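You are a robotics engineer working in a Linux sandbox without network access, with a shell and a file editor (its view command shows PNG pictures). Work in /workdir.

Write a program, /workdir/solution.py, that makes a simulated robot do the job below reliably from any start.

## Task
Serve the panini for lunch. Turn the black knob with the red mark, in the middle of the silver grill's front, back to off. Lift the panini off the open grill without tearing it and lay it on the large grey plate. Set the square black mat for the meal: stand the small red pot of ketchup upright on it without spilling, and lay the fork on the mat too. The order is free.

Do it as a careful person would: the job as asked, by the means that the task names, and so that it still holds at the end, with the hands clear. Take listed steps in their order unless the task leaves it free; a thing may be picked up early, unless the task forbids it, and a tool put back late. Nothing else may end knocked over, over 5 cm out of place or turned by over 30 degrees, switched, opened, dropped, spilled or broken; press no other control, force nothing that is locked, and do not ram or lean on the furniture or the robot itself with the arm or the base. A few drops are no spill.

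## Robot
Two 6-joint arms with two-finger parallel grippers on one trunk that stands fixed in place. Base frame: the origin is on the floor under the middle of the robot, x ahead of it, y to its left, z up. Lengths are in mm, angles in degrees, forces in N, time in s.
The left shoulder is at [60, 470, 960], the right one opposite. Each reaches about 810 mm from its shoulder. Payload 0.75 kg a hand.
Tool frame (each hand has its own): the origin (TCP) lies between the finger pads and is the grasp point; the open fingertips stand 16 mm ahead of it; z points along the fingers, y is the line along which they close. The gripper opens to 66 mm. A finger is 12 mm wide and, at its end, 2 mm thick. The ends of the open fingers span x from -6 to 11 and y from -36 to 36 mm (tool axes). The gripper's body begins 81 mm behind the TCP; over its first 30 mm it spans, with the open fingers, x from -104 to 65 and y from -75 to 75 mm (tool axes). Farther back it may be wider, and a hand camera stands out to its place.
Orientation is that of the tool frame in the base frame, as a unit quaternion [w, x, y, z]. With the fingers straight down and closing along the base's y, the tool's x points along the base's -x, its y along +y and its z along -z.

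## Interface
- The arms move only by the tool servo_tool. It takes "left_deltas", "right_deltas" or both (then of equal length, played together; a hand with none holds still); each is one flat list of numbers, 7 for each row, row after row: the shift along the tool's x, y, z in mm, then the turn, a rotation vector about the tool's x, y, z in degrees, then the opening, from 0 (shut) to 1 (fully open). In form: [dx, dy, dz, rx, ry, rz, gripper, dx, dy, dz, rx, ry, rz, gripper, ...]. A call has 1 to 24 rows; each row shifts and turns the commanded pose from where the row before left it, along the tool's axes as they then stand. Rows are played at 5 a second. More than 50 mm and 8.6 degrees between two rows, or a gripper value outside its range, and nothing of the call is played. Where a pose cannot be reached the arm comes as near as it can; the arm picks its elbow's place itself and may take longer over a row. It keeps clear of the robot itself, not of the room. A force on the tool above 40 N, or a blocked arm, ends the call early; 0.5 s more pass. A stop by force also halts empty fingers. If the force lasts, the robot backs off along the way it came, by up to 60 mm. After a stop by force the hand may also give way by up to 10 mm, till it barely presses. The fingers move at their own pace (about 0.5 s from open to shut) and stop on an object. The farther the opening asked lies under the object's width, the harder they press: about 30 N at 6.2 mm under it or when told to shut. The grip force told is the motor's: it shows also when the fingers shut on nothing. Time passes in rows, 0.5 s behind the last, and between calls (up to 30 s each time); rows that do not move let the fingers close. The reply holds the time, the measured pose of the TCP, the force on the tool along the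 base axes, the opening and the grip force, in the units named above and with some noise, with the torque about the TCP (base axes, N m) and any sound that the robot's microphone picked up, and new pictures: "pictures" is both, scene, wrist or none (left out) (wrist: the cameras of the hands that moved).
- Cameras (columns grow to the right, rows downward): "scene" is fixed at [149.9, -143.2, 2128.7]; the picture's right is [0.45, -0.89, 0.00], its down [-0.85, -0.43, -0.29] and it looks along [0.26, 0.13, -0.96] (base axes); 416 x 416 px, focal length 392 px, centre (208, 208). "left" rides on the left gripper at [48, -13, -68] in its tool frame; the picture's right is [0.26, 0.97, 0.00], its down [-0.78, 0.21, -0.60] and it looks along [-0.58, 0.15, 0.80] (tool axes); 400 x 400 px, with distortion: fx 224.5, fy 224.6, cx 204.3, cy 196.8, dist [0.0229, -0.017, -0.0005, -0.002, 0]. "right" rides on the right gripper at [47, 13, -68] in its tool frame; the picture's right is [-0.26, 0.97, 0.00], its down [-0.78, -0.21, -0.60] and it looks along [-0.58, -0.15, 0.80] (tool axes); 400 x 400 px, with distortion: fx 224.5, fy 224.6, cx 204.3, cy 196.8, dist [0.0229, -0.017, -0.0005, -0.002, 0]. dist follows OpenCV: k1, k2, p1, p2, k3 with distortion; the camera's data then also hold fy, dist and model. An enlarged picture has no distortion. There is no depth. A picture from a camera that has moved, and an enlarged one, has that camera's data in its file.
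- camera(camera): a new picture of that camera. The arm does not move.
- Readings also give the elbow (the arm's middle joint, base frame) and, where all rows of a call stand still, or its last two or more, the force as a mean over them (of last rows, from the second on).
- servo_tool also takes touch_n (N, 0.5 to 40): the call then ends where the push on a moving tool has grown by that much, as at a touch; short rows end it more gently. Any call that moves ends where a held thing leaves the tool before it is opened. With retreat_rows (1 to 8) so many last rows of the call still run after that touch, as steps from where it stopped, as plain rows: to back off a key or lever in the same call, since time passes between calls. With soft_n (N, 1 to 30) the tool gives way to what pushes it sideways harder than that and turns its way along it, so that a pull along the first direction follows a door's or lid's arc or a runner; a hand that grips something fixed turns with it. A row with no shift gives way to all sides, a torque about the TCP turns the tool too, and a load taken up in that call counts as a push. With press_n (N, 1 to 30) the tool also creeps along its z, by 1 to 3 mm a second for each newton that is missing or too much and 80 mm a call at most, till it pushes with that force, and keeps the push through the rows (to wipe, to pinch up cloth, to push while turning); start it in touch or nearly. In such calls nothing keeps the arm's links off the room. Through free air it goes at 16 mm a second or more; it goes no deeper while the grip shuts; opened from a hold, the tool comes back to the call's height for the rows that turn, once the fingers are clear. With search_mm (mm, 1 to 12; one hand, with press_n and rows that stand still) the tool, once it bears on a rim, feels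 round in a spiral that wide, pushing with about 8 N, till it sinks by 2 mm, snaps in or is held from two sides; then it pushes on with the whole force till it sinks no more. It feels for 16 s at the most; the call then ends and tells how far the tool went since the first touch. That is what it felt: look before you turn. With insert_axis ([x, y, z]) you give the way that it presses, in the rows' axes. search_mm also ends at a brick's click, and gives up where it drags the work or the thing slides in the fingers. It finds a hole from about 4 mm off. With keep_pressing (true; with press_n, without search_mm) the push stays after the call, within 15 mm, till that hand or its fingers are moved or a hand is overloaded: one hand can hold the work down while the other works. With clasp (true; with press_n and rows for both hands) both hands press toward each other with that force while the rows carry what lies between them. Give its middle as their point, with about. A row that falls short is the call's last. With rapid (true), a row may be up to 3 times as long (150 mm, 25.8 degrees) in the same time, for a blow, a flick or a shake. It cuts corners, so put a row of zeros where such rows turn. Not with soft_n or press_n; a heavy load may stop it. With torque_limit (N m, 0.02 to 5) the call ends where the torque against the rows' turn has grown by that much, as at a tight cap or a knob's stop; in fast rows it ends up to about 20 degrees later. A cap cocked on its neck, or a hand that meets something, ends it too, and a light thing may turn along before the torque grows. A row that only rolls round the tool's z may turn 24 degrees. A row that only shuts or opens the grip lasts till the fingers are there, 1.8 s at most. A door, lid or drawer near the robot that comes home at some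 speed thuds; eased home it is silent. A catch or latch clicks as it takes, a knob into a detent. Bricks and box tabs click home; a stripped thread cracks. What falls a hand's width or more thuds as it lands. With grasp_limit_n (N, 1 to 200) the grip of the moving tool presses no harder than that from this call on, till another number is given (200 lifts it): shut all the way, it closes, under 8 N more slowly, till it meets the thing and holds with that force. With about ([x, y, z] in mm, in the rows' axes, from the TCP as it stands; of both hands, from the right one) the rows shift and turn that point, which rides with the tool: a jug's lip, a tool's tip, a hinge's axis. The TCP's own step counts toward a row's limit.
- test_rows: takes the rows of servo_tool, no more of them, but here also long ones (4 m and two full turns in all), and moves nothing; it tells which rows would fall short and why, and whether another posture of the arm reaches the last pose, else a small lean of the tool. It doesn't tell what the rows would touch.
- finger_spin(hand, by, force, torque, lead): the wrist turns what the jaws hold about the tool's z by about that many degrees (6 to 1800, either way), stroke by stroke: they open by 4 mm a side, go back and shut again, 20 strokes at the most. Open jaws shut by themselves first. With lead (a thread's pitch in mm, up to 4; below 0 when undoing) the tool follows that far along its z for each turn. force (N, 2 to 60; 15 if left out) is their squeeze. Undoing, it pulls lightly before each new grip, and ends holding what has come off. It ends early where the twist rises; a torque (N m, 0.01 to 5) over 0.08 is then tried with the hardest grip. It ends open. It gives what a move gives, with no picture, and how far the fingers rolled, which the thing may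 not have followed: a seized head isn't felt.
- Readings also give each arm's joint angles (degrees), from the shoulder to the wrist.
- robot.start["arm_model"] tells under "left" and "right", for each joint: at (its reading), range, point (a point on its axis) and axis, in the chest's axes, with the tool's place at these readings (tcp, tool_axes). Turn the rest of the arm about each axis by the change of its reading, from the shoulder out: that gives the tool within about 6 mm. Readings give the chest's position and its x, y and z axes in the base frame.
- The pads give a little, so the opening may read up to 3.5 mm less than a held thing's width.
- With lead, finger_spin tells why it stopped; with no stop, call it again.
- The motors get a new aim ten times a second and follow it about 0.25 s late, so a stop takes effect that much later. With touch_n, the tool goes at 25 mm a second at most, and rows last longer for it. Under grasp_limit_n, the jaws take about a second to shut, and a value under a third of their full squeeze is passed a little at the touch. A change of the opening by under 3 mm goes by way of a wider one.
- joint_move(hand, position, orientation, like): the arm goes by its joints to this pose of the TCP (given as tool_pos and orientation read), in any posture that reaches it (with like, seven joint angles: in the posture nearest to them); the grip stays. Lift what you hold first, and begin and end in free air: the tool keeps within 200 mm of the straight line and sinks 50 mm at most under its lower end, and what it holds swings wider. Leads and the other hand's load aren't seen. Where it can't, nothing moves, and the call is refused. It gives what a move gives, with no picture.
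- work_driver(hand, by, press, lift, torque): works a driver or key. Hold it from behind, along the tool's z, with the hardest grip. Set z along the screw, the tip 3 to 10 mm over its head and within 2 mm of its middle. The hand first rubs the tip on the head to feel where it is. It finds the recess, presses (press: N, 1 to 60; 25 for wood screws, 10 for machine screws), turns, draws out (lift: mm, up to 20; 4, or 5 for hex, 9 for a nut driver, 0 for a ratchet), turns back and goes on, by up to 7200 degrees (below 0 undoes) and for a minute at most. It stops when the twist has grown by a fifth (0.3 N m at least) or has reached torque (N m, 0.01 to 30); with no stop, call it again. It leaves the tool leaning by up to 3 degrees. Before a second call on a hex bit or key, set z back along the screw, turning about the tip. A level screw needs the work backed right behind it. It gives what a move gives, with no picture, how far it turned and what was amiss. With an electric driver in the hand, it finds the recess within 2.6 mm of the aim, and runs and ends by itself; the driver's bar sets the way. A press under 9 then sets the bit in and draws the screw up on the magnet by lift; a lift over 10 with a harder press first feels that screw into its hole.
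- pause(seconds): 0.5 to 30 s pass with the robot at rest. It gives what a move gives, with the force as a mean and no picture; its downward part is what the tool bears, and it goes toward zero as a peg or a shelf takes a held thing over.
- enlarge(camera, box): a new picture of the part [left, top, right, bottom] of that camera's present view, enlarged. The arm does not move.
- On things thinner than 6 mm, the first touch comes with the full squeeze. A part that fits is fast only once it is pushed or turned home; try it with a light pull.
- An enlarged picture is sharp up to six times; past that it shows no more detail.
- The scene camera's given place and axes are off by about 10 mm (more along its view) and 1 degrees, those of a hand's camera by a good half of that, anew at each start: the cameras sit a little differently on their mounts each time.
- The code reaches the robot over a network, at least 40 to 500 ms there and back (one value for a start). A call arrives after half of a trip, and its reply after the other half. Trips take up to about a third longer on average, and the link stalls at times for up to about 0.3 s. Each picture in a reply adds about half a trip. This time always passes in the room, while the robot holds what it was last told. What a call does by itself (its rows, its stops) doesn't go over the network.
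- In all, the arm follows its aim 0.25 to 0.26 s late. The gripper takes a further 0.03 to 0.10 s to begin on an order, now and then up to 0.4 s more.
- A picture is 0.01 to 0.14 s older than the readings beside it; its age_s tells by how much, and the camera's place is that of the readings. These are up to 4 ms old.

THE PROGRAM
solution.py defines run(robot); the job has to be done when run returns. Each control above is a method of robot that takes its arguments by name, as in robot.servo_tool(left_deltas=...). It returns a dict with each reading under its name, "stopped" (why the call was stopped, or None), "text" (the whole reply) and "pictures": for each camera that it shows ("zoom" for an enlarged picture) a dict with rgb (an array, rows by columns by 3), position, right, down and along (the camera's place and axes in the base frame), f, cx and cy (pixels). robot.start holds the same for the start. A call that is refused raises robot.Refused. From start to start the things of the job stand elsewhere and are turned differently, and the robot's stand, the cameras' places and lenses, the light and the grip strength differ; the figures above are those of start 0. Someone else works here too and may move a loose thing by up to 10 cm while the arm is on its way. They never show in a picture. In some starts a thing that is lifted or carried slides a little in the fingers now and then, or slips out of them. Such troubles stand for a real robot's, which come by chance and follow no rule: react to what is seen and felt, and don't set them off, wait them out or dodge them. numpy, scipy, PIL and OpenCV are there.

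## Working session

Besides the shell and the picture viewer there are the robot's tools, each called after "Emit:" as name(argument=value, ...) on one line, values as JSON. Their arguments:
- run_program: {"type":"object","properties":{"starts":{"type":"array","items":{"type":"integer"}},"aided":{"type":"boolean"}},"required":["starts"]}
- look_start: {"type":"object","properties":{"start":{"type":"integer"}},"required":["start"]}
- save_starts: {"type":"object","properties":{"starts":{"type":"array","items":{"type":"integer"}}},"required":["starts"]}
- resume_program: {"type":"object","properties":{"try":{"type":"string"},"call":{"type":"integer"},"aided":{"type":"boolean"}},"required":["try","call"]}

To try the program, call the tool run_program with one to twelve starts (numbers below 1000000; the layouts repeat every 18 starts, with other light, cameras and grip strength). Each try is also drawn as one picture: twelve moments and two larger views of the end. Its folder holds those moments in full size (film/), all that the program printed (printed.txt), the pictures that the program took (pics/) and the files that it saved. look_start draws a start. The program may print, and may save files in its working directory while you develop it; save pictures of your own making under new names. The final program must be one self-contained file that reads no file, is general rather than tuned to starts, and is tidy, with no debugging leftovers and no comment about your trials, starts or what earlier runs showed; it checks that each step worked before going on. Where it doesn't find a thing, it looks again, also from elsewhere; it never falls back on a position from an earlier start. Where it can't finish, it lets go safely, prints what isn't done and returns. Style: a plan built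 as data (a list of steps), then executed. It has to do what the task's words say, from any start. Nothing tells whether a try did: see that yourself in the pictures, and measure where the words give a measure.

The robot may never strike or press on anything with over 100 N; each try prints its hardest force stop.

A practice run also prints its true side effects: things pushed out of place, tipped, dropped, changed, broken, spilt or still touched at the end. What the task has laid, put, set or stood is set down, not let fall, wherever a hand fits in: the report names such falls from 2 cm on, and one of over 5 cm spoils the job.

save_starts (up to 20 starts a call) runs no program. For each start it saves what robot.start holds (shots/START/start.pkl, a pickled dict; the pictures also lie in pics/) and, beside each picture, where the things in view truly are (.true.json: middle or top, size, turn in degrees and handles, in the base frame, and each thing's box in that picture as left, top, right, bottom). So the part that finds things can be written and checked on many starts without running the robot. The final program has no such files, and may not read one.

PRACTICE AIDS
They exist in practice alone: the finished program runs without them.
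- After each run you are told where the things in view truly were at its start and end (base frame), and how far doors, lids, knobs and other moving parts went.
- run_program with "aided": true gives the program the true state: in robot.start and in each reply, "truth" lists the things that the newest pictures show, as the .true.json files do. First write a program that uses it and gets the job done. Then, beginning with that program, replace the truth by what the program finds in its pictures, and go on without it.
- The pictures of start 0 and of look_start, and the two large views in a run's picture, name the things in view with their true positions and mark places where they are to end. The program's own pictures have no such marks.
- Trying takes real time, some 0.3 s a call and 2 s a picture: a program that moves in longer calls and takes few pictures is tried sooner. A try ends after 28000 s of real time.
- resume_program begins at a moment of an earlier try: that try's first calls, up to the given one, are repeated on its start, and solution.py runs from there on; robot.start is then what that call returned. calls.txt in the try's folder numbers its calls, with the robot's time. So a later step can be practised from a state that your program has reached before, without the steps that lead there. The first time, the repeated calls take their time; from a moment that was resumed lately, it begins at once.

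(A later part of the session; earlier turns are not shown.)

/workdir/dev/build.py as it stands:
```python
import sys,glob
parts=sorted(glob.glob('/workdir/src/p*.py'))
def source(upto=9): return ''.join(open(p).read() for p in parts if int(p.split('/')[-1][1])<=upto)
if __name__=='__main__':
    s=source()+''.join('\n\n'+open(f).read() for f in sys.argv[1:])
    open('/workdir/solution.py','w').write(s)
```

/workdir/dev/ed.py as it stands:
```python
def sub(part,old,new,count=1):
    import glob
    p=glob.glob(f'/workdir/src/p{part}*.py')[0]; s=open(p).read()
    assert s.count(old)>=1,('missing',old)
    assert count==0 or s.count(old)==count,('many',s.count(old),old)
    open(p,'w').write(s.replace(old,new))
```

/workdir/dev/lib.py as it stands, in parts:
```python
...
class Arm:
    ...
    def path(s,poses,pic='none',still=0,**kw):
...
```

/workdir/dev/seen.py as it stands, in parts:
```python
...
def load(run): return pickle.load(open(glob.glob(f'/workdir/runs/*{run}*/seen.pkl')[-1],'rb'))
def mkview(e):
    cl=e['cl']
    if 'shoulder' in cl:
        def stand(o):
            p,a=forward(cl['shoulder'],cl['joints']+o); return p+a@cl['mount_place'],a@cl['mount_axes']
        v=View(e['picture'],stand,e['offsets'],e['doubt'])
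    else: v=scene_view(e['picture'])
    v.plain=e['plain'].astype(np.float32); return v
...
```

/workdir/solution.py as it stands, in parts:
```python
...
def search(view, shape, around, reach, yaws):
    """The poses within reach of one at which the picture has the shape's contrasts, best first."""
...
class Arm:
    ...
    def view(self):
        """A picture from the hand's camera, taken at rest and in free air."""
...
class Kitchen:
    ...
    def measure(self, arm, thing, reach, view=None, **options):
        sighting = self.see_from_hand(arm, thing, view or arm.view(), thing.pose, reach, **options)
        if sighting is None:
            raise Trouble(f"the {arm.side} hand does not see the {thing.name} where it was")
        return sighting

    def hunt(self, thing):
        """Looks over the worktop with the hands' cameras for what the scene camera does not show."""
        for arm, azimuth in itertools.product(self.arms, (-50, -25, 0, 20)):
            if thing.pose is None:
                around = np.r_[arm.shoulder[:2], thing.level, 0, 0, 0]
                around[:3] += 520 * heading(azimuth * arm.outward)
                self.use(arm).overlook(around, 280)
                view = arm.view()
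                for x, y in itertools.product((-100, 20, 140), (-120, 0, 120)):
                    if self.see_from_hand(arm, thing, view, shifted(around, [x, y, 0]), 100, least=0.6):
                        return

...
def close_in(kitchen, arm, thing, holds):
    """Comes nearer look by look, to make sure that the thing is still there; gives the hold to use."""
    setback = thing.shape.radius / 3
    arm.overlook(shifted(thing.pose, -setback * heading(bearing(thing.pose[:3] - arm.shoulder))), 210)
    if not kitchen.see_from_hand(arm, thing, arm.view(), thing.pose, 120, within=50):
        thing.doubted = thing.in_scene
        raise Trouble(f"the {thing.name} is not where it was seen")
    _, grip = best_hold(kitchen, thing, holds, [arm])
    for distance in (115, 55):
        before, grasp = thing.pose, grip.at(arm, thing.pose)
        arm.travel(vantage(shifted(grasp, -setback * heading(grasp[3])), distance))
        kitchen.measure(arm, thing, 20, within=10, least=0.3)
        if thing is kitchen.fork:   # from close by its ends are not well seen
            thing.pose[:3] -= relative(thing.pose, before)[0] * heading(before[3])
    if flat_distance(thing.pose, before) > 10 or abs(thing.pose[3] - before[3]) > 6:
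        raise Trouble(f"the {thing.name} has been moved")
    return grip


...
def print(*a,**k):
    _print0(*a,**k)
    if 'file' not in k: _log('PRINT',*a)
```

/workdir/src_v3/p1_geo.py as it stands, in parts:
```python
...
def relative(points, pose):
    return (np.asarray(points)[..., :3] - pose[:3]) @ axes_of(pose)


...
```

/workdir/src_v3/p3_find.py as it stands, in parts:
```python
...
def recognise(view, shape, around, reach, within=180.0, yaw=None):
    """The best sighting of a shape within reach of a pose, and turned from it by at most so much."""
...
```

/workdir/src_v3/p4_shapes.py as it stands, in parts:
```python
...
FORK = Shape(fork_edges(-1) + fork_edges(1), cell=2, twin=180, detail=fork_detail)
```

```bash
cd /workdir; cp good_031_final.py solution.py; cat dev/seen.py; cat dev/lib.py | head -40; grep -h "FORK hand" runs/032_start10[12]/log.txt | cut -c1-170; python - <<'E'
import glob,re,numpy as np
S={120:[],20:[]}
import pickle
rows=[]
for d in sorted(glob.glob('/workdir/runs/02[789]_*')+glob.glob('/workdir/runs/03[02]_*')):
    L=[l for l in open(d+'/log.txt') if 'FORK hand' in l]
    rows.append((d.split('/')[-1],[float(re.search(r'hand ([-\d.]+)',l)[1]) for l in L]))
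for r in rows:
    if len(r[1])!=3 or min(r[1])<0.7: print(r)
a=np.array([r[1] for r in rows if len(r[1])==3]); print(np.percentile(a,[0,5,25,50,100],axis=0))
E
```

```text
# seen.py RUNDIR [indices]: overlays of the sightings
import sys,glob,pickle,time; sys.path.insert(0,'/workdir/dev')
from build import source
exec(source())
np.set_printoptions(suppress=True,precision=1,linewidth=170)
def load(run): return pickle.load(open(glob.glob(f'/workdir/runs/*{run}*/seen.pkl')[-1],'rb'))
def mkview(e):
    cl=e['cl']
    if 'shoulder' in cl:
        def stand(o):
            p,a=forward(cl['shoulder'],cl['joints']+o); return p+a@cl['mount_place'],a@cl['mount_axes']
        v=View(e['picture'],stand,e['offsets'],e['doubt'])
    else: v=scene_view(e['picture'])
    v.plain=e['plain'].astype(np.float32); return v
def draw(view,shape,pose,offsets=None,im=None,sc=1,col=(0,255,0)):
    if im is None: im=cv2.resize(view.picture['rgb'],None,fx=sc,fy=sc,interpolation=cv2.INTER_CUBIC).copy()
    for e in shape.edges:
        for u,v in view.pixels(placed(e.points,pose),offsets)[facing_camera(view,e,pose)]: cv2.circle(im,(int((u+.5)*sc),int((v+.5)*sc)),1,col,-1)
    return im
def grid_show(ims,cols,scale=1,name='a'):
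    ims=list(ims)
    while len(ims)%cols: ims.append(ims[0]*0)
    im=np.vstack([np.hstack(ims[i:i+cols]) for i in range(0,len(ims),cols)])
    cv2.imwrite(f'/workdir/v/{name}.png',cv2.resize(np.ascontiguousarray(im[:,:,::-1]).astype(np.uint8),None,fx=scale,fy=scale,interpolation=cv2.INTER_AREA))
def overlay(e,label,size=400,pose=None,off=None):
    v=mkview(e); sh=globals()[e['shape']]; pose=e['pose'] if pose is None else pose; off=e['soff'] if off is None else off
    im=draw(v,sh,pose,off)
    if len(im)>800:
        u,w=np.clip(v.pixels(pose[:3]).astype(int)-200,0,len(im)-400); im=im[w:w+400,u:u+400]
    im=cv2.resize(im,(size,size)); cv2.putText(im,label,(3,13),0,0.45,(255,255,0),1); return im
if __name__=='__main__':
    S=load(sys.argv[1]); idx=[int(x) for x in sys.argv[2:]] or [i for i,e in enumerate(S) if 'shoulder' in e['cl']]
    grid_show([overlay(S[i],'#%d %s %.2f'%(i,S[i]['shape'],S[i]['support'])) for i in idx],min(len(idx),5 if len(idx)>12 else 4),0.8 if len(idx)>12 else 1)
import numpy as np, pickle, time, cv2
from scipy.spatial.transform import Rotation as Rot
np.set_printoptions(suppress=True,precision=1,linewidth=170)
def quatR(q): return Rot.from_quat([q[1],q[2],q[3],q[0]]).as_matrix()
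def Rquat(R): return [float(x) for x in np.roll(Rot.from_matrix(R).as_quat(),1)]
def rv2R(v): return Rot.from_rotvec(v,degrees=True).as_matrix()
def R2rv(R): return Rot.from_matrix(R).as_rotvec(degrees=True)
def frame(yaw,pitch,roll=0):
    "pitch below horizontal; roll 0: camera underneath / on the robot's side"
    y,p=np.radians([yaw,pitch])
    z=np.array([np.cos(p)*np.cos(y),np.cos(p)*np.sin(y),-np.sin(p)]); yy=np.array([-np.sin(y),np.cos(y),0])
    return np.stack([np.cross(yy,z),yy,z],1)@rv2R([0,0,roll])
J=[0,1,3,4,5,6]
class Kin:
    def __init__(s,start,h):
        m=start['arm_model'][h]; s.rng=np.array(m['range'])[J]; s.pt=np.array(m['point'])[J]+[0,0,960.]
        k=np.sign(m['axis'][0][2]); s.sign=np.array([k,1,1,k,1,k])
    def ik(s,p,R,q):
        w=p-199.7*R[:,2]-s.pt[1]; r=np.hypot(w[0],w[1]); d=np.hypot(r,w[2]); a,b=305.9,300.
        err=max(0,d-604); d=min(d,604)
        bend=np.degrees(np.arccos((d*d-a*a-b*b)/(2*a*b)))
        q1=np.degrees(np.arctan2(w[1],w[0])); q2=np.degrees(np.arctan2(r,w[2])-np.arccos((d*d+a*a-b*b)/(2*a*d)))-11.3; q3=bend+11.3
        M=(rv2R([0,0,q1])@rv2R([0,q2+q3,0])).T@R
        q5=np.degrees(np.arccos(np.clip(M[2,2],-1,1))); q4=np.degrees(np.arctan2(M[1,2],M[0,2])); q6=np.degrees(np.arctan2(M[2,1],-M[2,0]))
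        wrap=lambda x:(x+180)%360-180
        c=[np.array([q1,q2,q3,q4,q5,q6]),np.array([q1,q2,q3,wrap(q4+180),-q5,wrap(q6+180)])]
        o=min(c,key=lambda x:np.abs(x-q).sum()); oc=np.clip(o,s.rng[:,0],s.rng[:,1])
        return oc,err+3*np.abs(o-oc).max()
    def fk(s,q):
        t,b=np.radians([q[1]+11.3,q[1]+q[2]]); Z=rv2R([0,0,q[0]])
        R=Z@rv2R([0,q[1]+q[2],0])@rv2R([0,0,q[3]])@rv2R([0,q[4],0])@rv2R([0,0,q[5]])
        return s.pt[1]+Z@[305.9*np.sin(t)+300*np.sin(b),0,305.9*np.cos(t)+300*np.cos(b)]+199.7*R[:,2],R
    def lag(s,q,way):
        t,b=np.radians([q[1]+11.3,q[1]+q[2]]); r=(s.fk(q)[0]-s.pt[1])[:2]@[np.cos(np.radians(q[0])),np.sin(np.radians(q[0]))]
        g=(2*305.9*np.sin(t)+300*np.sin(b)+0.5*r)/1000
        return np.array([0,0.08+1.6*g,0.25,0,0.12,0])-way*np.array([0.15,0.5+0.62*abs(g),0.5,0.15,0.23,0.18])
class Arm:
    def __init__(s,robot,h,start=None):
        s.r=robot;s.h=h;s.k=Kin(start or robot.start,h);s.take(robot.start);s.g=min(1,s.w/66);s.way=np.zeros(6);s.bias=np.zeros(6)
        s.p=s.mp.copy();s.R=s.mR.copy();s.cp=s.p.copy();s.cR=s.R.copy();s.qg=s.q.copy()
107 153.3    SEE#36 FORK hand 0.76 [580.4 515.  910.  218.7] from [580. 507. 910. 226.] offs [-1.1  0.1  0.8  3.2 -0.7  1.9] 0.3s
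110 158.0    SEE#37 FORK hand 0.79 [572.4 505.  910.  220.1] from [580. 515. 910. 219.] offs [-1.1  0.1  0.7  3.1 -0.6  1.8] 0.0s
113 160.9    SEE#38 FORK hand 0.77 [586.2 522.8 910.  220.1] from [582. 513. 910. 220.] offs [-1.   0.1  0.7  2.9 -0.6  1.8] 0.0s
107 146.7    SEE#36 FORK hand 0.84 [503.4 389.7 910.  185.5] from [483. 390. 910. 186.] offs [-0.3  0.3  0.1  0.9  0.8  0.6] 0.3s
110 149.8    SEE#37 FORK hand 0.84 [507.4 385.7 910.  185.5] from [503. 390. 910. 186.] offs [-0.3  0.3  0.1  0.8  0.8  0.6] 0.0s
113 152.4    SEE#38 FORK hand 0.28 [485.9 405.3 910.  181.4] from [504. 385. 910. 186.] offs [-0.3  0.3  0.1  0.8  0.7  0.6] 0.0s
130 171.1    SEE#44 FORK hand 0.86 [429.4 409.7 910.  185.5] from [407. 410. 910. 186.] offs [-0.3  0.3  0.1  0.8  0.7  0.6] 0.4s
133 174.3    SEE#45 FORK hand 0.83 [433.4 405.7 910.  185.5] from [429. 410. 910. 186.] offs [-0.3  0.3  0.1  0.7  0.7  0.5] 0.0s
136 177.0    SEE#46 FORK hand 0.70 [429.9 407.3 910.  185.5] from [430. 405. 910. 186.] offs [-0.3  0.2  0.1  0.7  0.7  0.5] 0.0s
('027_start55', [0.94, 0.67, 0.71])
('027_start61', [0.7, 0.73, 0.6])
('028_start67', [0.58, 0.76, 0.71])
('028_start68', [0.97, 0.95, 0.59])
('028_start69', [0.81, 0.65, 0.76])
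('028_start70', [0.6, 0.81, 0.74])
('028_start71', [0.78, 0.81, 0.68])
('028_start74', [0.82, 0.88, 0.69])
('028_start75', [0.6, 0.68, 0.69])
('028_start76', [0.71, 0.89, 0.84, 0.62, 0.91, 0.8])
('029_start77', [0.94, 0.95, -0.18, 0.92, 0.89, 0.71])
('029_start79', [0.79, 0.77, 0.08, 0.86, 0.64, 0.61])
('029_start80', [0.65, 0.74, 0.54, 0.6, 0.76, 0.75])
('029_start85', [0.79, 0.79, 0.69])
('029_start88', [0.65, 0.76, 0.74])
('030_start105', [0.62, 0.68, 0.66])
('030_start106', [0.58, 0.79, 0.72])
('030_start89', [0.83, 0.83, 0.63])
('030_start94', [0.67, 0.85, 0.81])
('030_start97', [0.62, 0.73, 0.75])
('032_start102', [0.84, 0.84, 0.28, 0.86, 0.83, 0.7])
[[0.58 0.65 0.59]
 [0.6  0.68 0.63]
 [0.76 0.76 0.71]
 [0.83 0.81 0.75]
 [1.03 0.99 0.91]]
```

```bash
cd /workdir; cat > /tmp/a.py <<'E'
import sys; sys.path.insert(0,'/workdir/dev')
from seen import *
import re
for s,ids,pics in ((101,(36,37,38),(126,130,133)),(102,(36,37,38),(128,132,135))):
    S=load(f'032_start{s}')
    for i,p in zip(ids,pics):
        e=dict(S[i]); e['picture']=dict(e['picture'],rgb=cv2.imread(f'/workdir/runs/031_start{s}/pics/{p}_left.png')[:,:,::-1].copy())
        v=mkview(e)
        a=recognise(v,FORK,e['around'],e['reach'],*e['a'],**e['k']); t=time.time(); b=recognise(v,FORK,e['around'],110,20)
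        print(s,i,'%.2f'%a.support,a.pose[:4],'wide %.2f'%b.support,b.pose[:4],'%.1f'%(time.time()-t))
rows=[]
for d in sorted(glob.glob('/workdir/runs/02[789]_*')+glob.glob('/workdir/runs/03[02]_*')):
    L=[l for l in open(d+'/log.txt') if 'POT hand' in l]
    rows.append((d.split('/')[-1],[float(re.search(r'hand ([-\d.]+)',l)[1]) for l in L]))
for r in rows:
    if len(r[1])!=3 or min(r[1])<0.7: print(r)
a=np.array([r[1] for r in rows if len(r[1])==3]); print(np.percentile(a,[0,5,25,50,100],axis=0).round(2).tolist())
E
python /tmp/a.py
```

```text
101 36 0.74 [582.4 515.  910.  218.7] wide 0.74 [582.4 515.  910.  218.7] 0.1
101 37 0.54 [560.4 531.  910.  221.5] wide 0.66 [510.4 491.  910.  221.5] 0.1
101 38 0.49 [566.2 508.8 910.  221.5] wide 0.49 [566.2 508.8 910.  221.5] 0.1
102 36 0.85 [505.4 389.7 910.  185.5] wide 0.85 [505.4 389.7 910.  185.5] 0.1
102 37 0.88 [507.4 385.7 910.  185.5] wide 0.88 [507.4 385.7 910.  185.5] 0.1
102 38 0.44 [523.9 389.3 910.  182.8] wide 0.72 [551.9 393.3 910.  184.1] 0.1
('027_start62', [0.83, 0.75, 0.63, 0.78, 0.68, 0.69])
('027_start64', [0.76, 0.78, 0.69])
('028_start65', [0.78, 0.7, 0.64])
('028_start68', [0.82, 0.76, 0.76, 0.61, 0.59, 0.63, 0.8, 0.74, 0.73])
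('028_start69', [0.74, 0.62, 0.67])
('028_start71', [0.89, 0.7, 0.61])
('028_start74', [0.88, 0.6, 0.53])
('028_start75', [0.72, 0.73, 0.67])
('029_start77', [0.76, 0.84, 0.71, 0.76, 0.71, 0.73])
('029_start80', [0.76, 0.69, 0.62])
('029_start81', [0.69, 0.62, 0.65])
('029_start87', [0.7, 0.63, 0.66])
('029_start88', [0.79, 0.81, 0.79, 0.79, 0.83, 0.76, 0.78, 0.88, 0.75])
('030_start105', [0.77, 0.76, 0.62])
('030_start90', [0.74, 0.74, 0.69])
('030_start92', [0.96, 0.65, 0.61])
('030_start98', [0.92, 0.69, 0.69])
('032_start101', [0.75, 0.62, 0.63])
[[0.69, 0.6, 0.53], [0.7, 0.62, 0.61], [0.74, 0.7, 0.68], [0.77, 0.76, 0.71], [0.96, 0.89, 0.83]]
```

```bash
cd /workdir; cat > /tmp/b.py <<'E'
import sys; sys.path.insert(0,'/workdir/dev')
from seen import *
from multiprocessing import Pool
def one(f):
    out=[]
    try: S=pickle.load(open(f,'rb'))
    except Exception: return out
    for i,e in enumerate(S):
        if e['shape'] in('FORK','POT') and 'shoulder' in e['cl'] and np.max(e['reach'])<=25:
            v=mkview(e); sh=globals()[e['shape']]
            a=recognise(v,sh,e['around'],20,10); b=recognise(v,sh,e['around'],110,10)
            out.append((f.split('/')[-2],i,e['shape'],a.support,b.support,relative(a.pose,e['around'])[:2],relative(b.pose,e['around'])[:2]))
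    return out
if __name__=='__main__':
    cv2.setNumThreads(1)
    R=sum(Pool(6).map(one,sorted(glob.glob('/workdir/runs/02[5-9]_*/seen.pkl')+glob.glob('/workdir/runs/03[02]_*/seen.pkl'))),[])
    print(len(R))
    for r in R:
        if np.linalg.norm(r[5]-r[6])>5 or r[3]<0.55: print(r[0],r[1],r[2],'%.2f %.2f'%r[3:5],r[5],r[6])
    F=np.array([r[6] for r in R if r[2]=='FORK' and r[3]>0.55]); print(np.percentile(F,[0,2,10,50,90,98,100],axis=0))
E
timeout 550 python /tmp/b.py
```

```text
206
028_start68 38 FORK 0.59 0.81 [ 0.2 22.8] [-28.2  23.8]
028_start74 48 POT 0.53 0.53 [-0.8 -0.6] [-0.8 -0.6]
029_start77 38 FORK -0.18 0.21 [-1.5 17.1] [ 3.8 69.7]
029_start79 38 FORK 0.08 0.40 [-5.3  6.3] [-13.5  49.4]
029_start79 46 FORK 0.61 0.65 [ 8.8 -1.5] [-30.4   2.4]
029_start80 38 FORK 0.54 0.73 [ 0.1 -7.2] [68.8 -4.4]
030_start98 37 FORK 0.80 0.81 [10.  -6.6] [ 41.1 -10.2]
032_start102 38 FORK 0.28 0.42 [ 16.  -21.6] [ 25.4 -28.6]
[[-30.4 -10.4]
 [-22.   -7.9]
 [-15.7  -2.6]
 [ -3.6   0.8]
 [ 16.2   6.6]
 [ 24.1  12.2]
 [ 41.1  23.8]]
```

```bash
cd /workdir; python - <<'E'
import sys; sys.path.insert(0,'dev')
from ed import sub
sub(8,"""        kitchen.measure(arm, thing, 20, within=10, least=0.3)
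""","""        view = arm.view()
        rival = recognise(view, thing.shape, before, 110, 10)     # it must not be seen better a little way off
        kitchen.measure(arm, thing, 20, view, within=10, least=max(rival.support - 0.1, 0.4))
""")
E
python dev/build.py dev/debug.py; grep -n -A18 "^def close_in" solution.py
```

```text
1109:def close_in(kitchen, arm, thing, holds):
1110-    """Comes nearer look by look, to make sure that the thing is still there; gives the hold to use."""
1111-    setback = thing.shape.radius / 3
1112-    arm.overlook(shifted(thing.pose, -setback * heading(bearing(thing.pose[:3] - arm.shoulder))), 210)
1113-    if not kitchen.see_from_hand(arm, thing, arm.view(), thing.pose, 120, within=50):
1114-        thing.doubted = thing.in_scene
1115-        raise Trouble(f"the {thing.name} is not where it was seen")
1116-    _, grip = best_hold(kitchen, thing, holds, [arm])
1117-    for distance in (115, 55):
1118-        before, grasp = thing.pose, grip.at(arm, thing.pose)
1119-        arm.travel(vantage(shifted(grasp, -setback * heading(grasp[3])), distance))
1120-        view = arm.view()
1121-        rival = recognise(view, thing.shape, before, 110, 10)     # it must not be seen better a little way off
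1122-        kitchen.measure(arm, thing, 20, view, within=10, least=max(rival.support - 0.1, 0.4))
1123-        if thing is kitchen.fork:   # from close by its ends are not well seen
1124-            thing.pose[:3] -= relative(thing.pose, before)[0] * heading(before[3])
1125-    if flat_distance(thing.pose, before) > 10 or abs(thing.pose[3] - before[3]) > 6:
1126-        raise Trouble(f"the {thing.name} has been moved")
1127-    return grip
```

Emit:
run_program(starts=[101,102,80,68,7001,7002,7003,7004,7005,7006,7007,7008])

```text
start 101: the program ran to its end; ended at 235 s after 171 calls; force stops 0; side effects: none; picture: runs/033_start101/film.png
truly, at the start (base frame, mm): function dial middle [672.0, -248.0, 957.0], turned to 80.5 degrees (shut 0.0, open 80.0); panini middle [768.0, -318.0, 1024.0]; dinner plate middle [470.0, -93.0, 922.0], turned -80.0 degrees; ramekin middle [364.0, 202.0, 933.0], turned -77.0 degrees; table mat top [610.0, 230.0, 916.0], turned -90.0 degrees; fork middle [574.0, 527.0, 921.0], turned -135.0 degrees; plastic board middle [550.0, 750.0, 915.0], turned 0.0 degrees; heat dial middle [672.0, -320.0, 956.0], turned to 216.0 degrees (shut 0.0, open 216.0); top right drawer unit drawer middle [542.0, -490.0, 778.0], slid to 0.0 (shut 0.0, open 475.0)
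truly, at the end (base frame, mm): function dial middle [672.0, -248.0, 957.0], turned to -0.7 degrees (shut 0.0, open 80.0); panini middle [481.0, -90.0, 936.0]; dinner plate middle [470.0, -93.0, 922.0], turned -80.0 degrees; ramekin middle [586.0, 171.0, 939.0], turned -80.0 degrees; table mat top [609.0, 230.0, 916.0], turned -90.0 degrees; fork middle [629.0, 305.0, 927.0], turned 179.0 degrees; plastic board middle [550.0, 750.0, 915.0], turned 0.0 degrees
truly, parts that move: function dial turns from 0 (shut) to 80 (open) degrees: 80.5 at the start, -0.8 to 80.5 on the way, -0.7 at the end; heat dial turns from 0 (shut) to 216 (open) degrees: 216 at the start, 216 to 216 on the way, 216 at the end; top right drawer unit drawer slides from 0 (shut) to 475 (open) mm: 0 at the start, 0 to 0 on the way, 0 at the end; drip drawer slides from 0 (shut) to 95 (open) mm: 0 at the start, 0 to 0 on the way, 0 at the end; upper grill plate turns from 0 (shut) to 21 (open) degrees: 3.7 at the start, 2.8 to 3.7 on the way, 2.8 at the end; grill lid turns from 0 (shut) to 90 (open) degrees: 90 at the start, 90 to 90 on the way, 90 at the end; kettle switch turns from 0 (shut) to 14 (open) degrees: 0 at the start, 0 to 0 on the way, 0 at the end; microwave power dial turns from 0 (shut) to 180 (open) degrees: 180 at the start, 180 to 180 on the way, 180 at the end
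The panini is served.

start 102: the program ran to its end; ended at 218 s after 171 calls; force stops 0; side effects: none; picture: runs/033_start102/film.png
truly, at the start (base frame, mm): function dial middle [622.0, -299.0, 957.0], turned to 80.5 degrees (shut 0.0, open 80.0); panini middle [718.0, -368.0, 1024.0]; dinner plate middle [423.0, -255.0, 922.0], turned 155.0 degrees; ramekin middle [320.0, 194.0, 933.0], turned 149.0 degrees; table mat top [560.0, 180.0, 916.0], turned -90.0 degrees; fork middle [496.0, 391.0, 921.0], turned -174.0 degrees; plastic board middle [500.0, 700.0, 915.0], turned 0.0 degrees; heat dial middle [622.0, -370.0, 956.0], turned to 216.0 degrees (shut 0.0, open 216.0)
truly, at the end (base frame, mm): function dial middle [622.0, -299.0, 957.0], turned to -0.5 degrees (shut 0.0, open 80.0); panini middle [407.0, -253.0, 937.0]; dinner plate middle [423.0, -255.0, 922.0], turned 155.0 degrees; ramekin middle [536.0, 142.0, 939.0], turned 151.0 degrees; table mat top [560.0, 180.0, 916.0], turned -90.0 degrees; fork middle [550.0, 267.0, 927.0], turned 179.0 degrees; plastic board middle [500.0, 700.0, 915.0], turned 0.0 degrees
truly, parts that move: function dial turns from 0 (shut) to 80 (open) degrees: 80.5 at the start, -0.5 to 80.5 on the way, -0.5 at the end; heat dial turns from 0 (shut) to 216 (open) degrees: 216 at the start, 216 to 216 on the way, 216 at the end; upper grill plate turns from 0 (shut) to 21 (open) degrees: 3.7 at the start, 3 to 3.7 on the way, 3 at the end; grill lid turns from 0 (shut) to 90 (open) degrees: 90 at the start, 90 to 90 on the way, 90 at the end; kettle switch turns from 0 (shut) to 14 (open) degrees: 0 at the start, 0 to 0 on the way, 0 at the end; drip drawer slides from 0 (shut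) to 95 (open) mm: 0 at the start, 0 to 0 on the way, 0 at the end; microwave power dial turns from 0 (shut) to 180 (open) degrees: 180 at the start, 180 to 180 on the way, 180 at the end; microwave timer dial turns from 0 (shut) to 300 (open) degrees: 0 at the start, 0 to 0 on the way, 0 at the end
The panini is served.

start 80: the program ran to its end; ended at 284 s after 191 calls; force stops 0; side effects: none; picture: runs/033_start80/film.png
truly, at the start (base frame, mm): function dial middle [622.0, -298.0, 957.0], turned to 80.5 degrees (shut 0.0, open 80.0); panini middle [718.0, -368.0, 1024.0]; dinner plate middle [400.0, -247.0, 922.0], turned 21.0 degrees; ramekin middle [301.0, 88.0, 933.0], turned 6.0 degrees; table mat top [584.0, 133.0, 916.0], turned -2.0 degrees; fork middle [420.0, 410.0, 921.0], turned 33.0 degrees; plastic board middle [500.0, 700.0, 915.0], turned 0.0 degrees; heat dial middle [622.0, -370.0, 956.0], turned to 216.0 degrees (shut 0.0, open 216.0)
truly, at the end (base frame, mm): function dial middle [622.0, -298.0, 957.0], turned to -0.7 degrees (shut 0.0, open 80.0); panini middle [380.0, -250.0, 937.0]; dinner plate middle [400.0, -247.0, 922.0], turned 21.0 degrees; ramekin middle [533.0, 102.0, 939.0], turned 14.0 degrees; table mat top [584.0, 133.0, 916.0], turned -2.0 degrees; fork middle [582.0, 208.0, 927.0], turned -2.0 degrees; plastic board middle [500.0, 700.0, 915.0], turned 0.0 degrees
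truly, parts that move: function dial turns from 0 (shut) to 80 (open) degrees: 80.5 at the start, -0.8 to 80.5 on the way, -0.7 at the end; heat dial turns from 0 (shut) to 216 (open) degrees: 216 at the start, 216 to 216 on the way, 216 at the end; upper grill plate turns from 0 (shut) to 21 (open) degrees: 3.7 at the start, 2.9 to 3.7 on the way, 2.9 at the end; grill lid turns from 0 (shut) to 90 (open) degrees: 90 at the start, 90 to 90 on the way, 90 at the end; top right drawer unit drawer slides from 0 (shut) to 475 (open) mm: 0 at the start, 0 to 0 on the way, 0 at the end; middle cabinet drawer slides from 0 (shut) to 475 (open) mm: 0 at the start, 0 to 0 on the way, 0 at the end; kettle switch turns from 0 (shut) to 14 (open) degrees: 0 at the start, 0 to 0 on the way, 0 at the end; second right drawer unit drawer slides from 0 (shut) to 475 (open) mm: 0 at the start, 0 to 0 on the way, 0 at the end
lay the fork on the mat: the left hand does not see the fork where it was
The panini is served.

start 68: the program ran to its end; ended at 260 s after 204 calls; force stops 0; side effects: glass was pushed out of place; table mat was pushed out of place; blue mug was pushed out of place; meat plate was pushed out of place; picture: runs/033_start68/film.png
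truly, at the start (base frame, mm): function dial middle [622.0, -299.0, 957.0], turned to 80.5 degrees (shut 0.0, open 80.0); panini middle [718.0, -368.0, 1024.0]; dinner plate middle [414.0, -164.0, 922.0], turned 5.0 degrees; ramekin middle [348.0, 179.0, 933.0], turned 39.0 degrees; table mat top [577.0, 168.0, 916.0], turned -93.0 degrees; fork middle [465.0, 427.0, 921.0], turned -36.0 degrees; plastic board middle [500.0, 700.0, 915.0], turned 0.0 degrees
truly, at the end (base frame, mm): function dial middle [622.0, -299.0, 957.0], turned to -0.9 degrees (shut 0.0, open 80.0); panini middle [430.0, -158.0, 936.0]; dinner plate middle [414.0, -164.0, 922.0], turned 5.0 degrees; ramekin middle [707.0, 155.0, 939.0], turned 43.0 degrees; table mat top [807.0, 177.0, 916.0], turned -80.0 degrees; fork middle [797.0, 258.0, 927.0], turned 9.0 degrees; plastic board middle [500.0, 700.0, 915.0], turned 0.0 degrees
truly, parts that move: function dial turns from 0 (shut) to 80 (open) degrees: 80.5 at the start, -1.1 to 80.5 on the way, -0.9 at the end; heat dial turns from 0 (shut) to 216 (open) degrees: 216 at the start, 216 to 216 on the way, 216 at the end; drip drawer slides from 0 (shut) to 95 (open) mm: 0 at the start, 0 to 0 on the way, 0 at the end; upper grill plate turns from 0 (shut) to 21 (open) degrees: 3.7 at the start, 2.9 to 3.7 on the way, 2.9 at the end; grill lid turns from 0 (shut) to 90 (open) degrees: 90 at the start, 90 to 90 on the way, 90 at the end; middle cabinet drawer slides from 0 (shut) to 475 (open) mm: 0 at the start, 0 to 0 on the way, 0 at the end; kettle switch turns from 0 (shut) to 14 (open) degrees: 0 at the start, 0 to 0 on the way, 0 at the end; microwave power dial turns from 0 (shut) to 180 (open) degrees: 180 at the start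, 180 to 180 on the way, 180 at the end
stand the pot of ketchup on the mat: the pot is out of reach
stand the pot of ketchup on the mat: the pot is out of reach
stand the pot of ketchup on the mat: the pot is out of reach
stand the pot of ketchup on the mat: the pot is out of reach
stand the pot of ketchup on the mat: the pot is out of reach
stand the pot of ketchup on the mat: the pot is out of reach
Not done: stand the pot of ketchup on the mat

start 7001: the program ran to its end; ended at 244 s after 171 calls; force stops 0; side effects: none; picture: runs/033_start7001/film.png
truly, at the start (base frame, mm): function dial middle [622.0, -348.0, 957.0], turned to 80.5 degrees (shut 0.0, open 80.0); panini middle [718.0, -418.0, 1024.0]; dinner plate middle [400.0, -248.0, 922.0], turned 135.0 degrees; ramekin middle [336.0, 125.0, 933.0], turned 120.0 degrees; table mat top [572.0, 139.0, 916.0], turned 89.0 degrees; fork middle [500.0, 344.0, 921.0], turned 165.0 degrees; plastic board middle [500.0, 650.0, 915.0], turned 0.0 degrees
truly, at the end (base frame, mm): function dial middle [622.0, -348.0, 957.0], turned to -0.3 degrees (shut 0.0, open 80.0); panini middle [378.0, -254.0, 937.0]; dinner plate middle [400.0, -248.0, 922.0], turned 136.0 degrees; ramekin middle [530.0, 99.0, 939.0], turned 122.0 degrees; table mat top [572.0, 139.0, 916.0], turned 89.0 degrees; fork middle [568.0, 221.0, 927.0], turned 179.0 degrees; plastic board middle [500.0, 650.0, 915.0], turned 0.0 degrees
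truly, parts that move: function dial turns from 0 (shut) to 80 (open) degrees: 80.5 at the start, -0.4 to 80.5 on the way, -0.3 at the end; heat dial turns from 0 (shut) to 216 (open) degrees: 216 at the start, 216 to 216 on the way, 216 at the end; drip drawer slides from 0 (shut) to 95 (open) mm: 0 at the start, 0 to 0 on the way, 0 at the end; upper grill plate turns from 0 (shut) to 21 (open) degrees: 3.7 at the start, 2.9 to 3.7 on the way, 2.9 at the end; grill lid turns from 0 (shut) to 90 (open) degrees: 90 at the start, 90 to 90 on the way, 90 at the end; top right drawer unit drawer slides from 0 (shut) to 475 (open) mm: 0 at the start, 0 to 0 on the way, 0 at the end; kettle switch turns from 0 (shut) to 14 (open) degrees: 0 at the start, 0 to 0 on the way, 0 at the end; microwave power dial turns from 0 (shut) to 180 (open) degrees: 180 at the start, 180 to 180 on the way, 180 at the end
The panini is served.

start 7002: the program ran to its end; ended at 248 s after 171 calls; force stops 0; side effects: none; picture: runs/033_start7002/film.png
truly, at the start (base frame, mm): function dial middle [672.0, -299.0, 957.0], turned to 80.5 degrees (shut 0.0, open 80.0); panini middle [768.0, -368.0, 1024.0]; dinner plate middle [439.0, -227.0, 922.0], turned -101.0 degrees; ramekin middle [348.0, 83.0, 933.0], turned 9.0 degrees; table mat top [571.0, 156.0, 916.0], turned -90.0 degrees; fork middle [532.0, 470.0, 921.0], turned 38.0 degrees; plastic board middle [550.0, 700.0, 915.0], turned 0.0 degrees
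truly, at the end (base frame, mm): function dial middle [672.0, -299.0, 957.0], turned to -0.9 degrees (shut 0.0, open 80.0); panini middle [420.0, -229.0, 937.0]; dinner plate middle [439.0, -227.0, 922.0], turned -101.0 degrees; ramekin middle [526.0, 123.0, 939.0], turned 11.0 degrees; table mat top [571.0, 156.0, 916.0], turned -90.0 degrees; fork middle [580.0, 244.0, 927.0], turned 0.0 degrees
truly, parts that move: function dial turns from 0 (shut) to 80 (open) degrees: 80.5 at the start, -1.1 to 80.5 on the way, -0.9 at the end; heat dial turns from 0 (shut) to 216 (open) degrees: 216 at the start, 216 to 216 on the way, 216 at the end; drip drawer slides from 0 (shut) to 95 (open) mm: 0 at the start, 0 to 0 on the way, 0 at the end; upper grill plate turns from 0 (shut) to 21 (open) degrees: 3.7 at the start, 2.9 to 3.7 on the way, 2.9 at the end; top right drawer unit drawer slides from 0 (shut) to 475 (open) mm: 0 at the start, 0 to 0 on the way, 0 at the end; grill lid turns from 0 (shut) to 90 (open) degrees: 90 at the start, 90 to 90 on the way, 90 at the end; kettle switch turns from 0 (shut) to 14 (open) degrees: 0 at the start, 0 to 0 on the way, 0 at the end; middle cabinet drawer slides from 0 (shut) to 475 (open) mm: 0 at the start, 0 to 0 on the way, 0 at the end
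The panini is served.

start 7003: the program ran to its end; ended at 219 s after 171 calls; force stops 0; side effects: none; picture: runs/033_start7003/film.png
truly, at the start (base frame, mm): function dial middle [622.0, -349.0, 957.0], turned to 80.5 degrees (shut 0.0, open 80.0); panini middle [718.0, -418.0, 1024.0]; dinner plate middle [430.0, -187.0, 922.0], turned -175.0 degrees; ramekin middle [377.0, 177.0, 933.0], turned -178.0 degrees; table mat top [618.0, 229.0, 916.0], turned 179.0 degrees; fork middle [344.0, 428.0, 921.0], turned 154.0 degrees; plastic board middle [500.0, 650.0, 915.0], turned 0.0 degrees
truly, at the end (base frame, mm): function dial middle [622.0, -349.0, 957.0], turned to -0.3 degrees (shut 0.0, open 80.0); panini middle [444.0, -183.0, 936.0]; dinner plate middle [430.0, -187.0, 922.0], turned -175.0 degrees; ramekin middle [567.0, 192.0, 939.0], turned -175.0 degrees; table mat top [618.0, 229.0, 916.0], turned 179.0 degrees; fork middle [621.0, 303.0, 927.0], turned 179.0 degrees; plastic board middle [500.0, 650.0, 915.0], turned 0.0 degrees
truly, parts that move: function dial turns from 0 (shut) to 80 (open) degrees: 80.5 at the start, -0.3 to 80.5 on the way, -0.3 at the end; heat dial turns from 0 (shut) to 216 (open) degrees: 216 at the start, 216 to 216 on the way, 216 at the end; upper grill plate turns from 0 (shut) to 21 (open) degrees: 3.7 at the start, 2.8 to 3.7 on the way, 2.8 at the end; grill lid turns from 0 (shut) to 90 (open) degrees: 90 at the start, 90 to 90 on the way, 90 at the end; microwave power dial turns from 0 (shut) to 180 (open) degrees: 180 at the start, 180 to 180 on the way, 180 at the end; microwave timer dial turns from 0 (shut) to 300 (open) degrees: 0 at the start, 0 to 0 on the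 way, 0 at the end; left cabinet drawer slides from 0 (shut) to 475 (open) mm: 0 at the start, 0 to 0 on the way, 0 at the end; microwave door turns from 0 (shut) to 100 (open) degrees: 0 at the start, 0 to 0 on the way, 0 at the end
The panini is served.

start 7004: the program ran to its end; ended at 217 s after 171 calls; force stops 0; side effects: none; picture: runs/033_start7004/film.png
truly, at the start (base frame, mm): function dial middle [622.0, -399.0, 957.0], turned to 80.5 degrees (shut 0.0, open 80.0); panini middle [718.0, -468.0, 1024.0]; dinner plate middle [381.0, -282.0, 922.0], turned 80.0 degrees; ramekin middle [332.0, 108.0, 933.0], turned 122.0 degrees; table mat top [560.0, 80.0, 916.0], turned -90.0 degrees; fork middle [500.0, 320.0, 921.0], turned 180.0 degrees; plastic board middle [500.0, 600.0, 915.0], turned 0.0 degrees; heat dial middle [622.0, -470.0, 956.0], turned to 216.0 degrees (shut 0.0, open 216.0)
truly, at the end (base frame, mm): function dial middle [622.0, -399.0, 957.0], turned to -0.3 degrees (shut 0.0, open 80.0); panini middle [362.0, -284.0, 937.0]; dinner plate middle [381.0, -282.0, 922.0], turned 80.0 degrees; ramekin middle [526.0, 60.0, 939.0], turned 112.0 degrees; table mat top [559.0, 80.0, 916.0], turned -90.0 degrees; fork middle [559.0, 175.0, 927.0], turned -179.0 degrees; plastic board middle [500.0, 600.0, 915.0], turned 0.0 degrees
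truly, parts that move: function dial turns from 0 (shut) to 80 (open) degrees: 80.5 at the start, -0.4 to 80.5 on the way, -0.3 at the end; heat dial turns from 0 (shut) to 216 (open) degrees: 216 at the start, 216 to 216 on the way, 216 at the end; upper grill plate turns from 0 (shut) to 21 (open) degrees: 3.7 at the start, 2.8 to 3.7 on the way, 2.8 at the end; grill lid turns from 0 (shut) to 90 (open) degrees: 90 at the start, 90 to 90 on the way, 90 at the end; kettle switch turns from 0 (shut) to 14 (open) degrees: 0 at the start, 0 to 0 on the way, 0 at the end; microwave power dial turns from 0 (shut) to 180 (open) degrees: 180 at the start, 180 to 180 on the way, 180 at the end; microwave timer dial turns from 0 (shut) to 300 (open) degrees: 0 at the start, 0 to 0 on the way, 0 at the end; microwave door turns from 0 (shut) to 100 (open) degrees: 0 at the start, 0 to 0 on the way, 0 at the end
The panini is served.

start 7005: the program ran to its end; ended at 220 s after 171 calls; force stops 0; side effects: none; picture: runs/033_start7005/film.png
truly, at the start (base frame, mm): function dial middle [622.0, -298.0, 957.0], turned to 80.5 degrees (shut 0.0, open 80.0); panini middle [718.0, -368.0, 1024.0]; dinner plate middle [394.0, -169.0, 922.0], turned 84.0 degrees; ramekin middle [320.0, 214.0, 933.0], turned -1.0 degrees; table mat top [586.0, 177.0, 916.0], turned 4.0 degrees; fork middle [500.0, 475.0, 921.0], turned 37.0 degrees; plastic board middle [500.0, 700.0, 915.0], turned 0.0 degrees; heat dial middle [622.0, -370.0, 956.0], turned to 216.0 degrees (shut 0.0, open 216.0); top right drawer unit drawer middle [492.0, -540.0, 778.0], slid to 0.0 (shut 0.0, open 475.0); left cabinet drawer middle [492.0, 605.0, 778.0], slid to 0.0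 (shut 0.0, open 475.0)
truly, at the end (base frame, mm): function dial middle [622.0, -298.0, 957.0], turned to -0.3 degrees (shut 0.0, open 80.0); panini middle [372.0, -174.0, 938.0]; dinner plate middle [394.0, -169.0, 922.0], turned 84.0 degrees; ramekin middle [539.0, 135.0, 939.0], turned 4.0 degrees; table mat top [586.0, 177.0, 916.0], turned 4.0 degrees; fork middle [585.0, 250.0, 927.0], turned 3.0 degrees; plastic board middle [500.0, 700.0, 915.0], turned 0.0 degrees
truly, parts that move: function dial turns from 0 (shut) to 80 (open) degrees: 80.5 at the start, -2.5 to 80.5 on the way, -0.3 at the end; heat dial turns from 0 (shut) to 216 (open) degrees: 216 at the start, 216 to 216 on the way, 216 at the end; top right drawer unit drawer slides from 0 (shut) to 475 (open) mm: 0 at the start, 0 to 0 on the way, 0 at the end; left cabinet drawer slides from 0 (shut) to 475 (open) mm: 0 at the start, 0 to 0 on the way, 0 at the end; drip drawer slides from 0 (shut) to 95 (open) mm: 0 at the start, 0 to 0 on the way, 0 at the end; upper grill plate turns from 0 (shut) to 21 (open) degrees: 3.7 at the start, 2.9 to 3.7 on the way, 2.9 at the end; grill lid turns from 0 (shut) to 90 (open) degrees: 90 at the start, 90 to 90 on the way, 90 at the end; kettle switch turns from 0 (shut) to 14 (open) degrees: 0 at the start, 0 to 0 on the way, 0 at the end
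The panini is served.

start 7006: the program ran to its end; ended at 216 s after 172 calls; force stops 0; side effects: none; picture: runs/033_start7006/film.png
truly, at the start (base frame, mm): function dial middle [622.0, -249.0, 957.0], turned to 80.5 degrees (shut 0.0, open 80.0); panini middle [718.0, -318.0, 1024.0]; dinner plate middle [398.0, -157.0, 922.0], turned 81.0 degrees; ramekin middle [348.0, 227.0, 933.0], turned -179.0 degrees; table mat top [560.0, 230.0, 916.0], turned -90.0 degrees; fork middle [418.0, 490.0, 921.0], turned -77.0 degrees; table mat middle [560.0, 230.0, 913.0], turned -90.0 degrees
truly, at the end (base frame, mm): function dial middle [622.0, -249.0, 957.0], turned to -0.4 degrees (shut 0.0, open 80.0); panini middle [413.0, -153.0, 936.0]; dinner plate middle [398.0, -157.0, 922.0], turned 81.0 degrees; ramekin middle [519.0, 193.0, 939.0], turned -169.0 degrees; table mat top [560.0, 230.0, 916.0], turned -90.0 degrees; fork middle [551.0, 317.0, 927.0], turned -1.0 degrees; plastic board middle [500.0, 750.0, 915.0], turned 0.0 degrees
truly, parts that move: function dial turns from 0 (shut) to 80 (open) degrees: 80.5 at the start, -0.5 to 80.5 on the way, -0.4 at the end; heat dial turns from 0 (shut) to 216 (open) degrees: 216 at the start, 216 to 216 on the way, 216 at the end; upper grill plate turns from 0 (shut) to 21 (open) degrees: 3.7 at the start, 3 to 3.7 on the way, 3 at the end; grill lid turns from 0 (shut) to 90 (open) degrees: 90 at the start, 90 to 90 on the way, 90 at the end; top right drawer unit drawer slides from 0 (shut) to 475 (open) mm: 0 at the start, 0 to 0 on the way, 0 at the end; drip drawer slides from 0 (shut) to 95 (open) mm: 0 at the start, 0 to 0 on the way, 0 at the end; middle cabinet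 drawer slides from 0 (shut) to 475 (open) mm: 0 at the start, 0 to 0 on the way, 0 at the end; kettle switch turns from 0 (shut) to 14 (open) degrees: 0 at the start, 0 to 0 on the way, 0 at the end
The panini is served.

start 7007: the program ran to its end; ended at 236 s after 171 calls; force stops 0; side effects: none; picture: runs/033_start7007/film.png
truly, at the start (base frame, mm): function dial middle [622.0, -248.0, 957.0], turned to 80.5 degrees (shut 0.0, open 80.0); panini middle [718.0, -318.0, 1024.0]; dinner plate middle [422.0, -96.0, 922.0], turned -81.0 degrees; ramekin middle [336.0, 273.0, 933.0], turned 131.0 degrees; table mat top [610.0, 266.0, 916.0], turned 8.0 degrees; fork middle [353.0, 528.0, 921.0], turned -150.0 degrees; heat dial middle [622.0, -320.0, 956.0], turned to 216.0 degrees (shut 0.0, open 216.0); plastic board middle [500.0, 750.0, 915.0], turned 0.0 degrees; top right drawer unit drawer middle [492.0, -490.0, 778.0], slid to 0.0 (shut 0.0, open 475.0); table mat middle [610.0, 266.0, 913.0], turned 8.0 degrees
truly, at the end (base frame, mm): function dial middle [622.0, -248.0, 957.0], turned to -0.7 degrees (shut 0.0, open 80.0); panini middle [432.0, -91.0, 936.0]; dinner plate middle [422.0, -96.0, 922.0], turned -81.0 degrees; ramekin middle [578.0, 226.0, 939.0], turned 132.0 degrees; table mat top [610.0, 266.0, 916.0], turned 8.0 degrees; fork middle [594.0, 342.0, 927.0], turned -173.0 degrees; plastic board middle [500.0, 750.0, 915.0], turned 0.0 degrees
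truly, parts that move: function dial turns from 0 (shut) to 80 (open) degrees: 80.5 at the start, -0.8 to 80.5 on the way, -0.7 at the end; heat dial turns from 0 (shut) to 216 (open) degrees: 216 at the start, 216 to 216 on the way, 216 at the end; top right drawer unit drawer slides from 0 (shut) to 475 (open) mm: 0 at the start, 0 to 0 on the way, 0 at the end; drip drawer slides from 0 (shut) to 95 (open) mm: 0 at the start, 0 to 0 on the way, 0 at the end; upper grill plate turns from 0 (shut) to 21 (open) degrees: 3.7 at the start, 2.9 to 3.7 on the way, 2.9 at the end; grill lid turns from 0 (shut) to 90 (open) degrees: 90 at the start, 90 to 90 on the way, 90 at the end; kettle switch turns from 0 (shut) to 14 (open) degrees: 0 at the start, 0 to 0 on the way, 0 at the end; microwave power dial turns from 0 (shut) to 180 (open) degrees: 180 at the start, 180 to 180 on the way, 180 at the end
The panini is served.

start 7008: the program ran to its end; ended at 213 s after 171 calls; force stops 0; side effects: none; picture: runs/033_start7008/film.png
truly, at the start (base frame, mm): function dial middle [622.0, -248.0, 957.0], turned to 80.5 degrees (shut 0.0, open 80.0); panini middle [718.0, -318.0, 1024.0]; dinner plate middle [420.0, -164.0, 922.0], turned -93.0 degrees; ramekin middle [301.0, 265.0, 933.0], turned 166.0 degrees; table mat top [571.0, 258.0, 916.0], turned -159.0 degrees; fork middle [494.0, 529.0, 921.0], turned 178.0 degrees; table mat middle [571.0, 258.0, 913.0], turned -159.0 degrees; plastic board middle [500.0, 750.0, 915.0], turned 0.0 degrees
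truly, at the end (base frame, mm): function dial middle [622.0, -248.0, 957.0], turned to -0.6 degrees (shut 0.0, open 80.0); panini middle [398.0, -172.0, 937.0]; dinner plate middle [420.0, -164.0, 922.0], turned -93.0 degrees; ramekin middle [538.0, 196.0, 939.0], turned 178.0 degrees; table mat top [571.0, 258.0, 916.0], turned -159.0 degrees; fork middle [538.0, 339.0, 927.0], turned -159.0 degrees; plastic board middle [500.0, 750.0, 915.0], turned 0.0 degrees
truly, parts that move: function dial turns from 0 (shut) to 80 (open) degrees: 80.5 at the start, -0.8 to 80.5 on the way, -0.6 at the end; heat dial turns from 0 (shut) to 216 (open) degrees: 216 at the start, 216 to 216 on the way, 216 at the end; upper grill plate turns from 0 (shut) to 21 (open) degrees: 3.7 at the start, 2.8 to 3.7 on the way, 2.8 at the end; grill lid turns from 0 (shut) to 90 (open) degrees: 90 at the start, 90 to 90 on the way, 90 at the end; top right drawer unit drawer slides from 0 (shut) to 475 (open) mm: 0 at the start, 0 to 0 on the way, 0 at the end; middle cabinet drawer slides from 0 (shut) to 475 (open) mm: 0 at the start, 0 to 0 on the way, 0 at the end; second right drawer unit drawer slides from 0 (shut) to 475 (open) mm: 0 at the start, 0 to 0 on the way, 0 at the end; drip drawer slides from 0 (shut) to 95 (open) mm: 0 at the start, 0 to 0 on the way, 0 at the end
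The panini is served.
```

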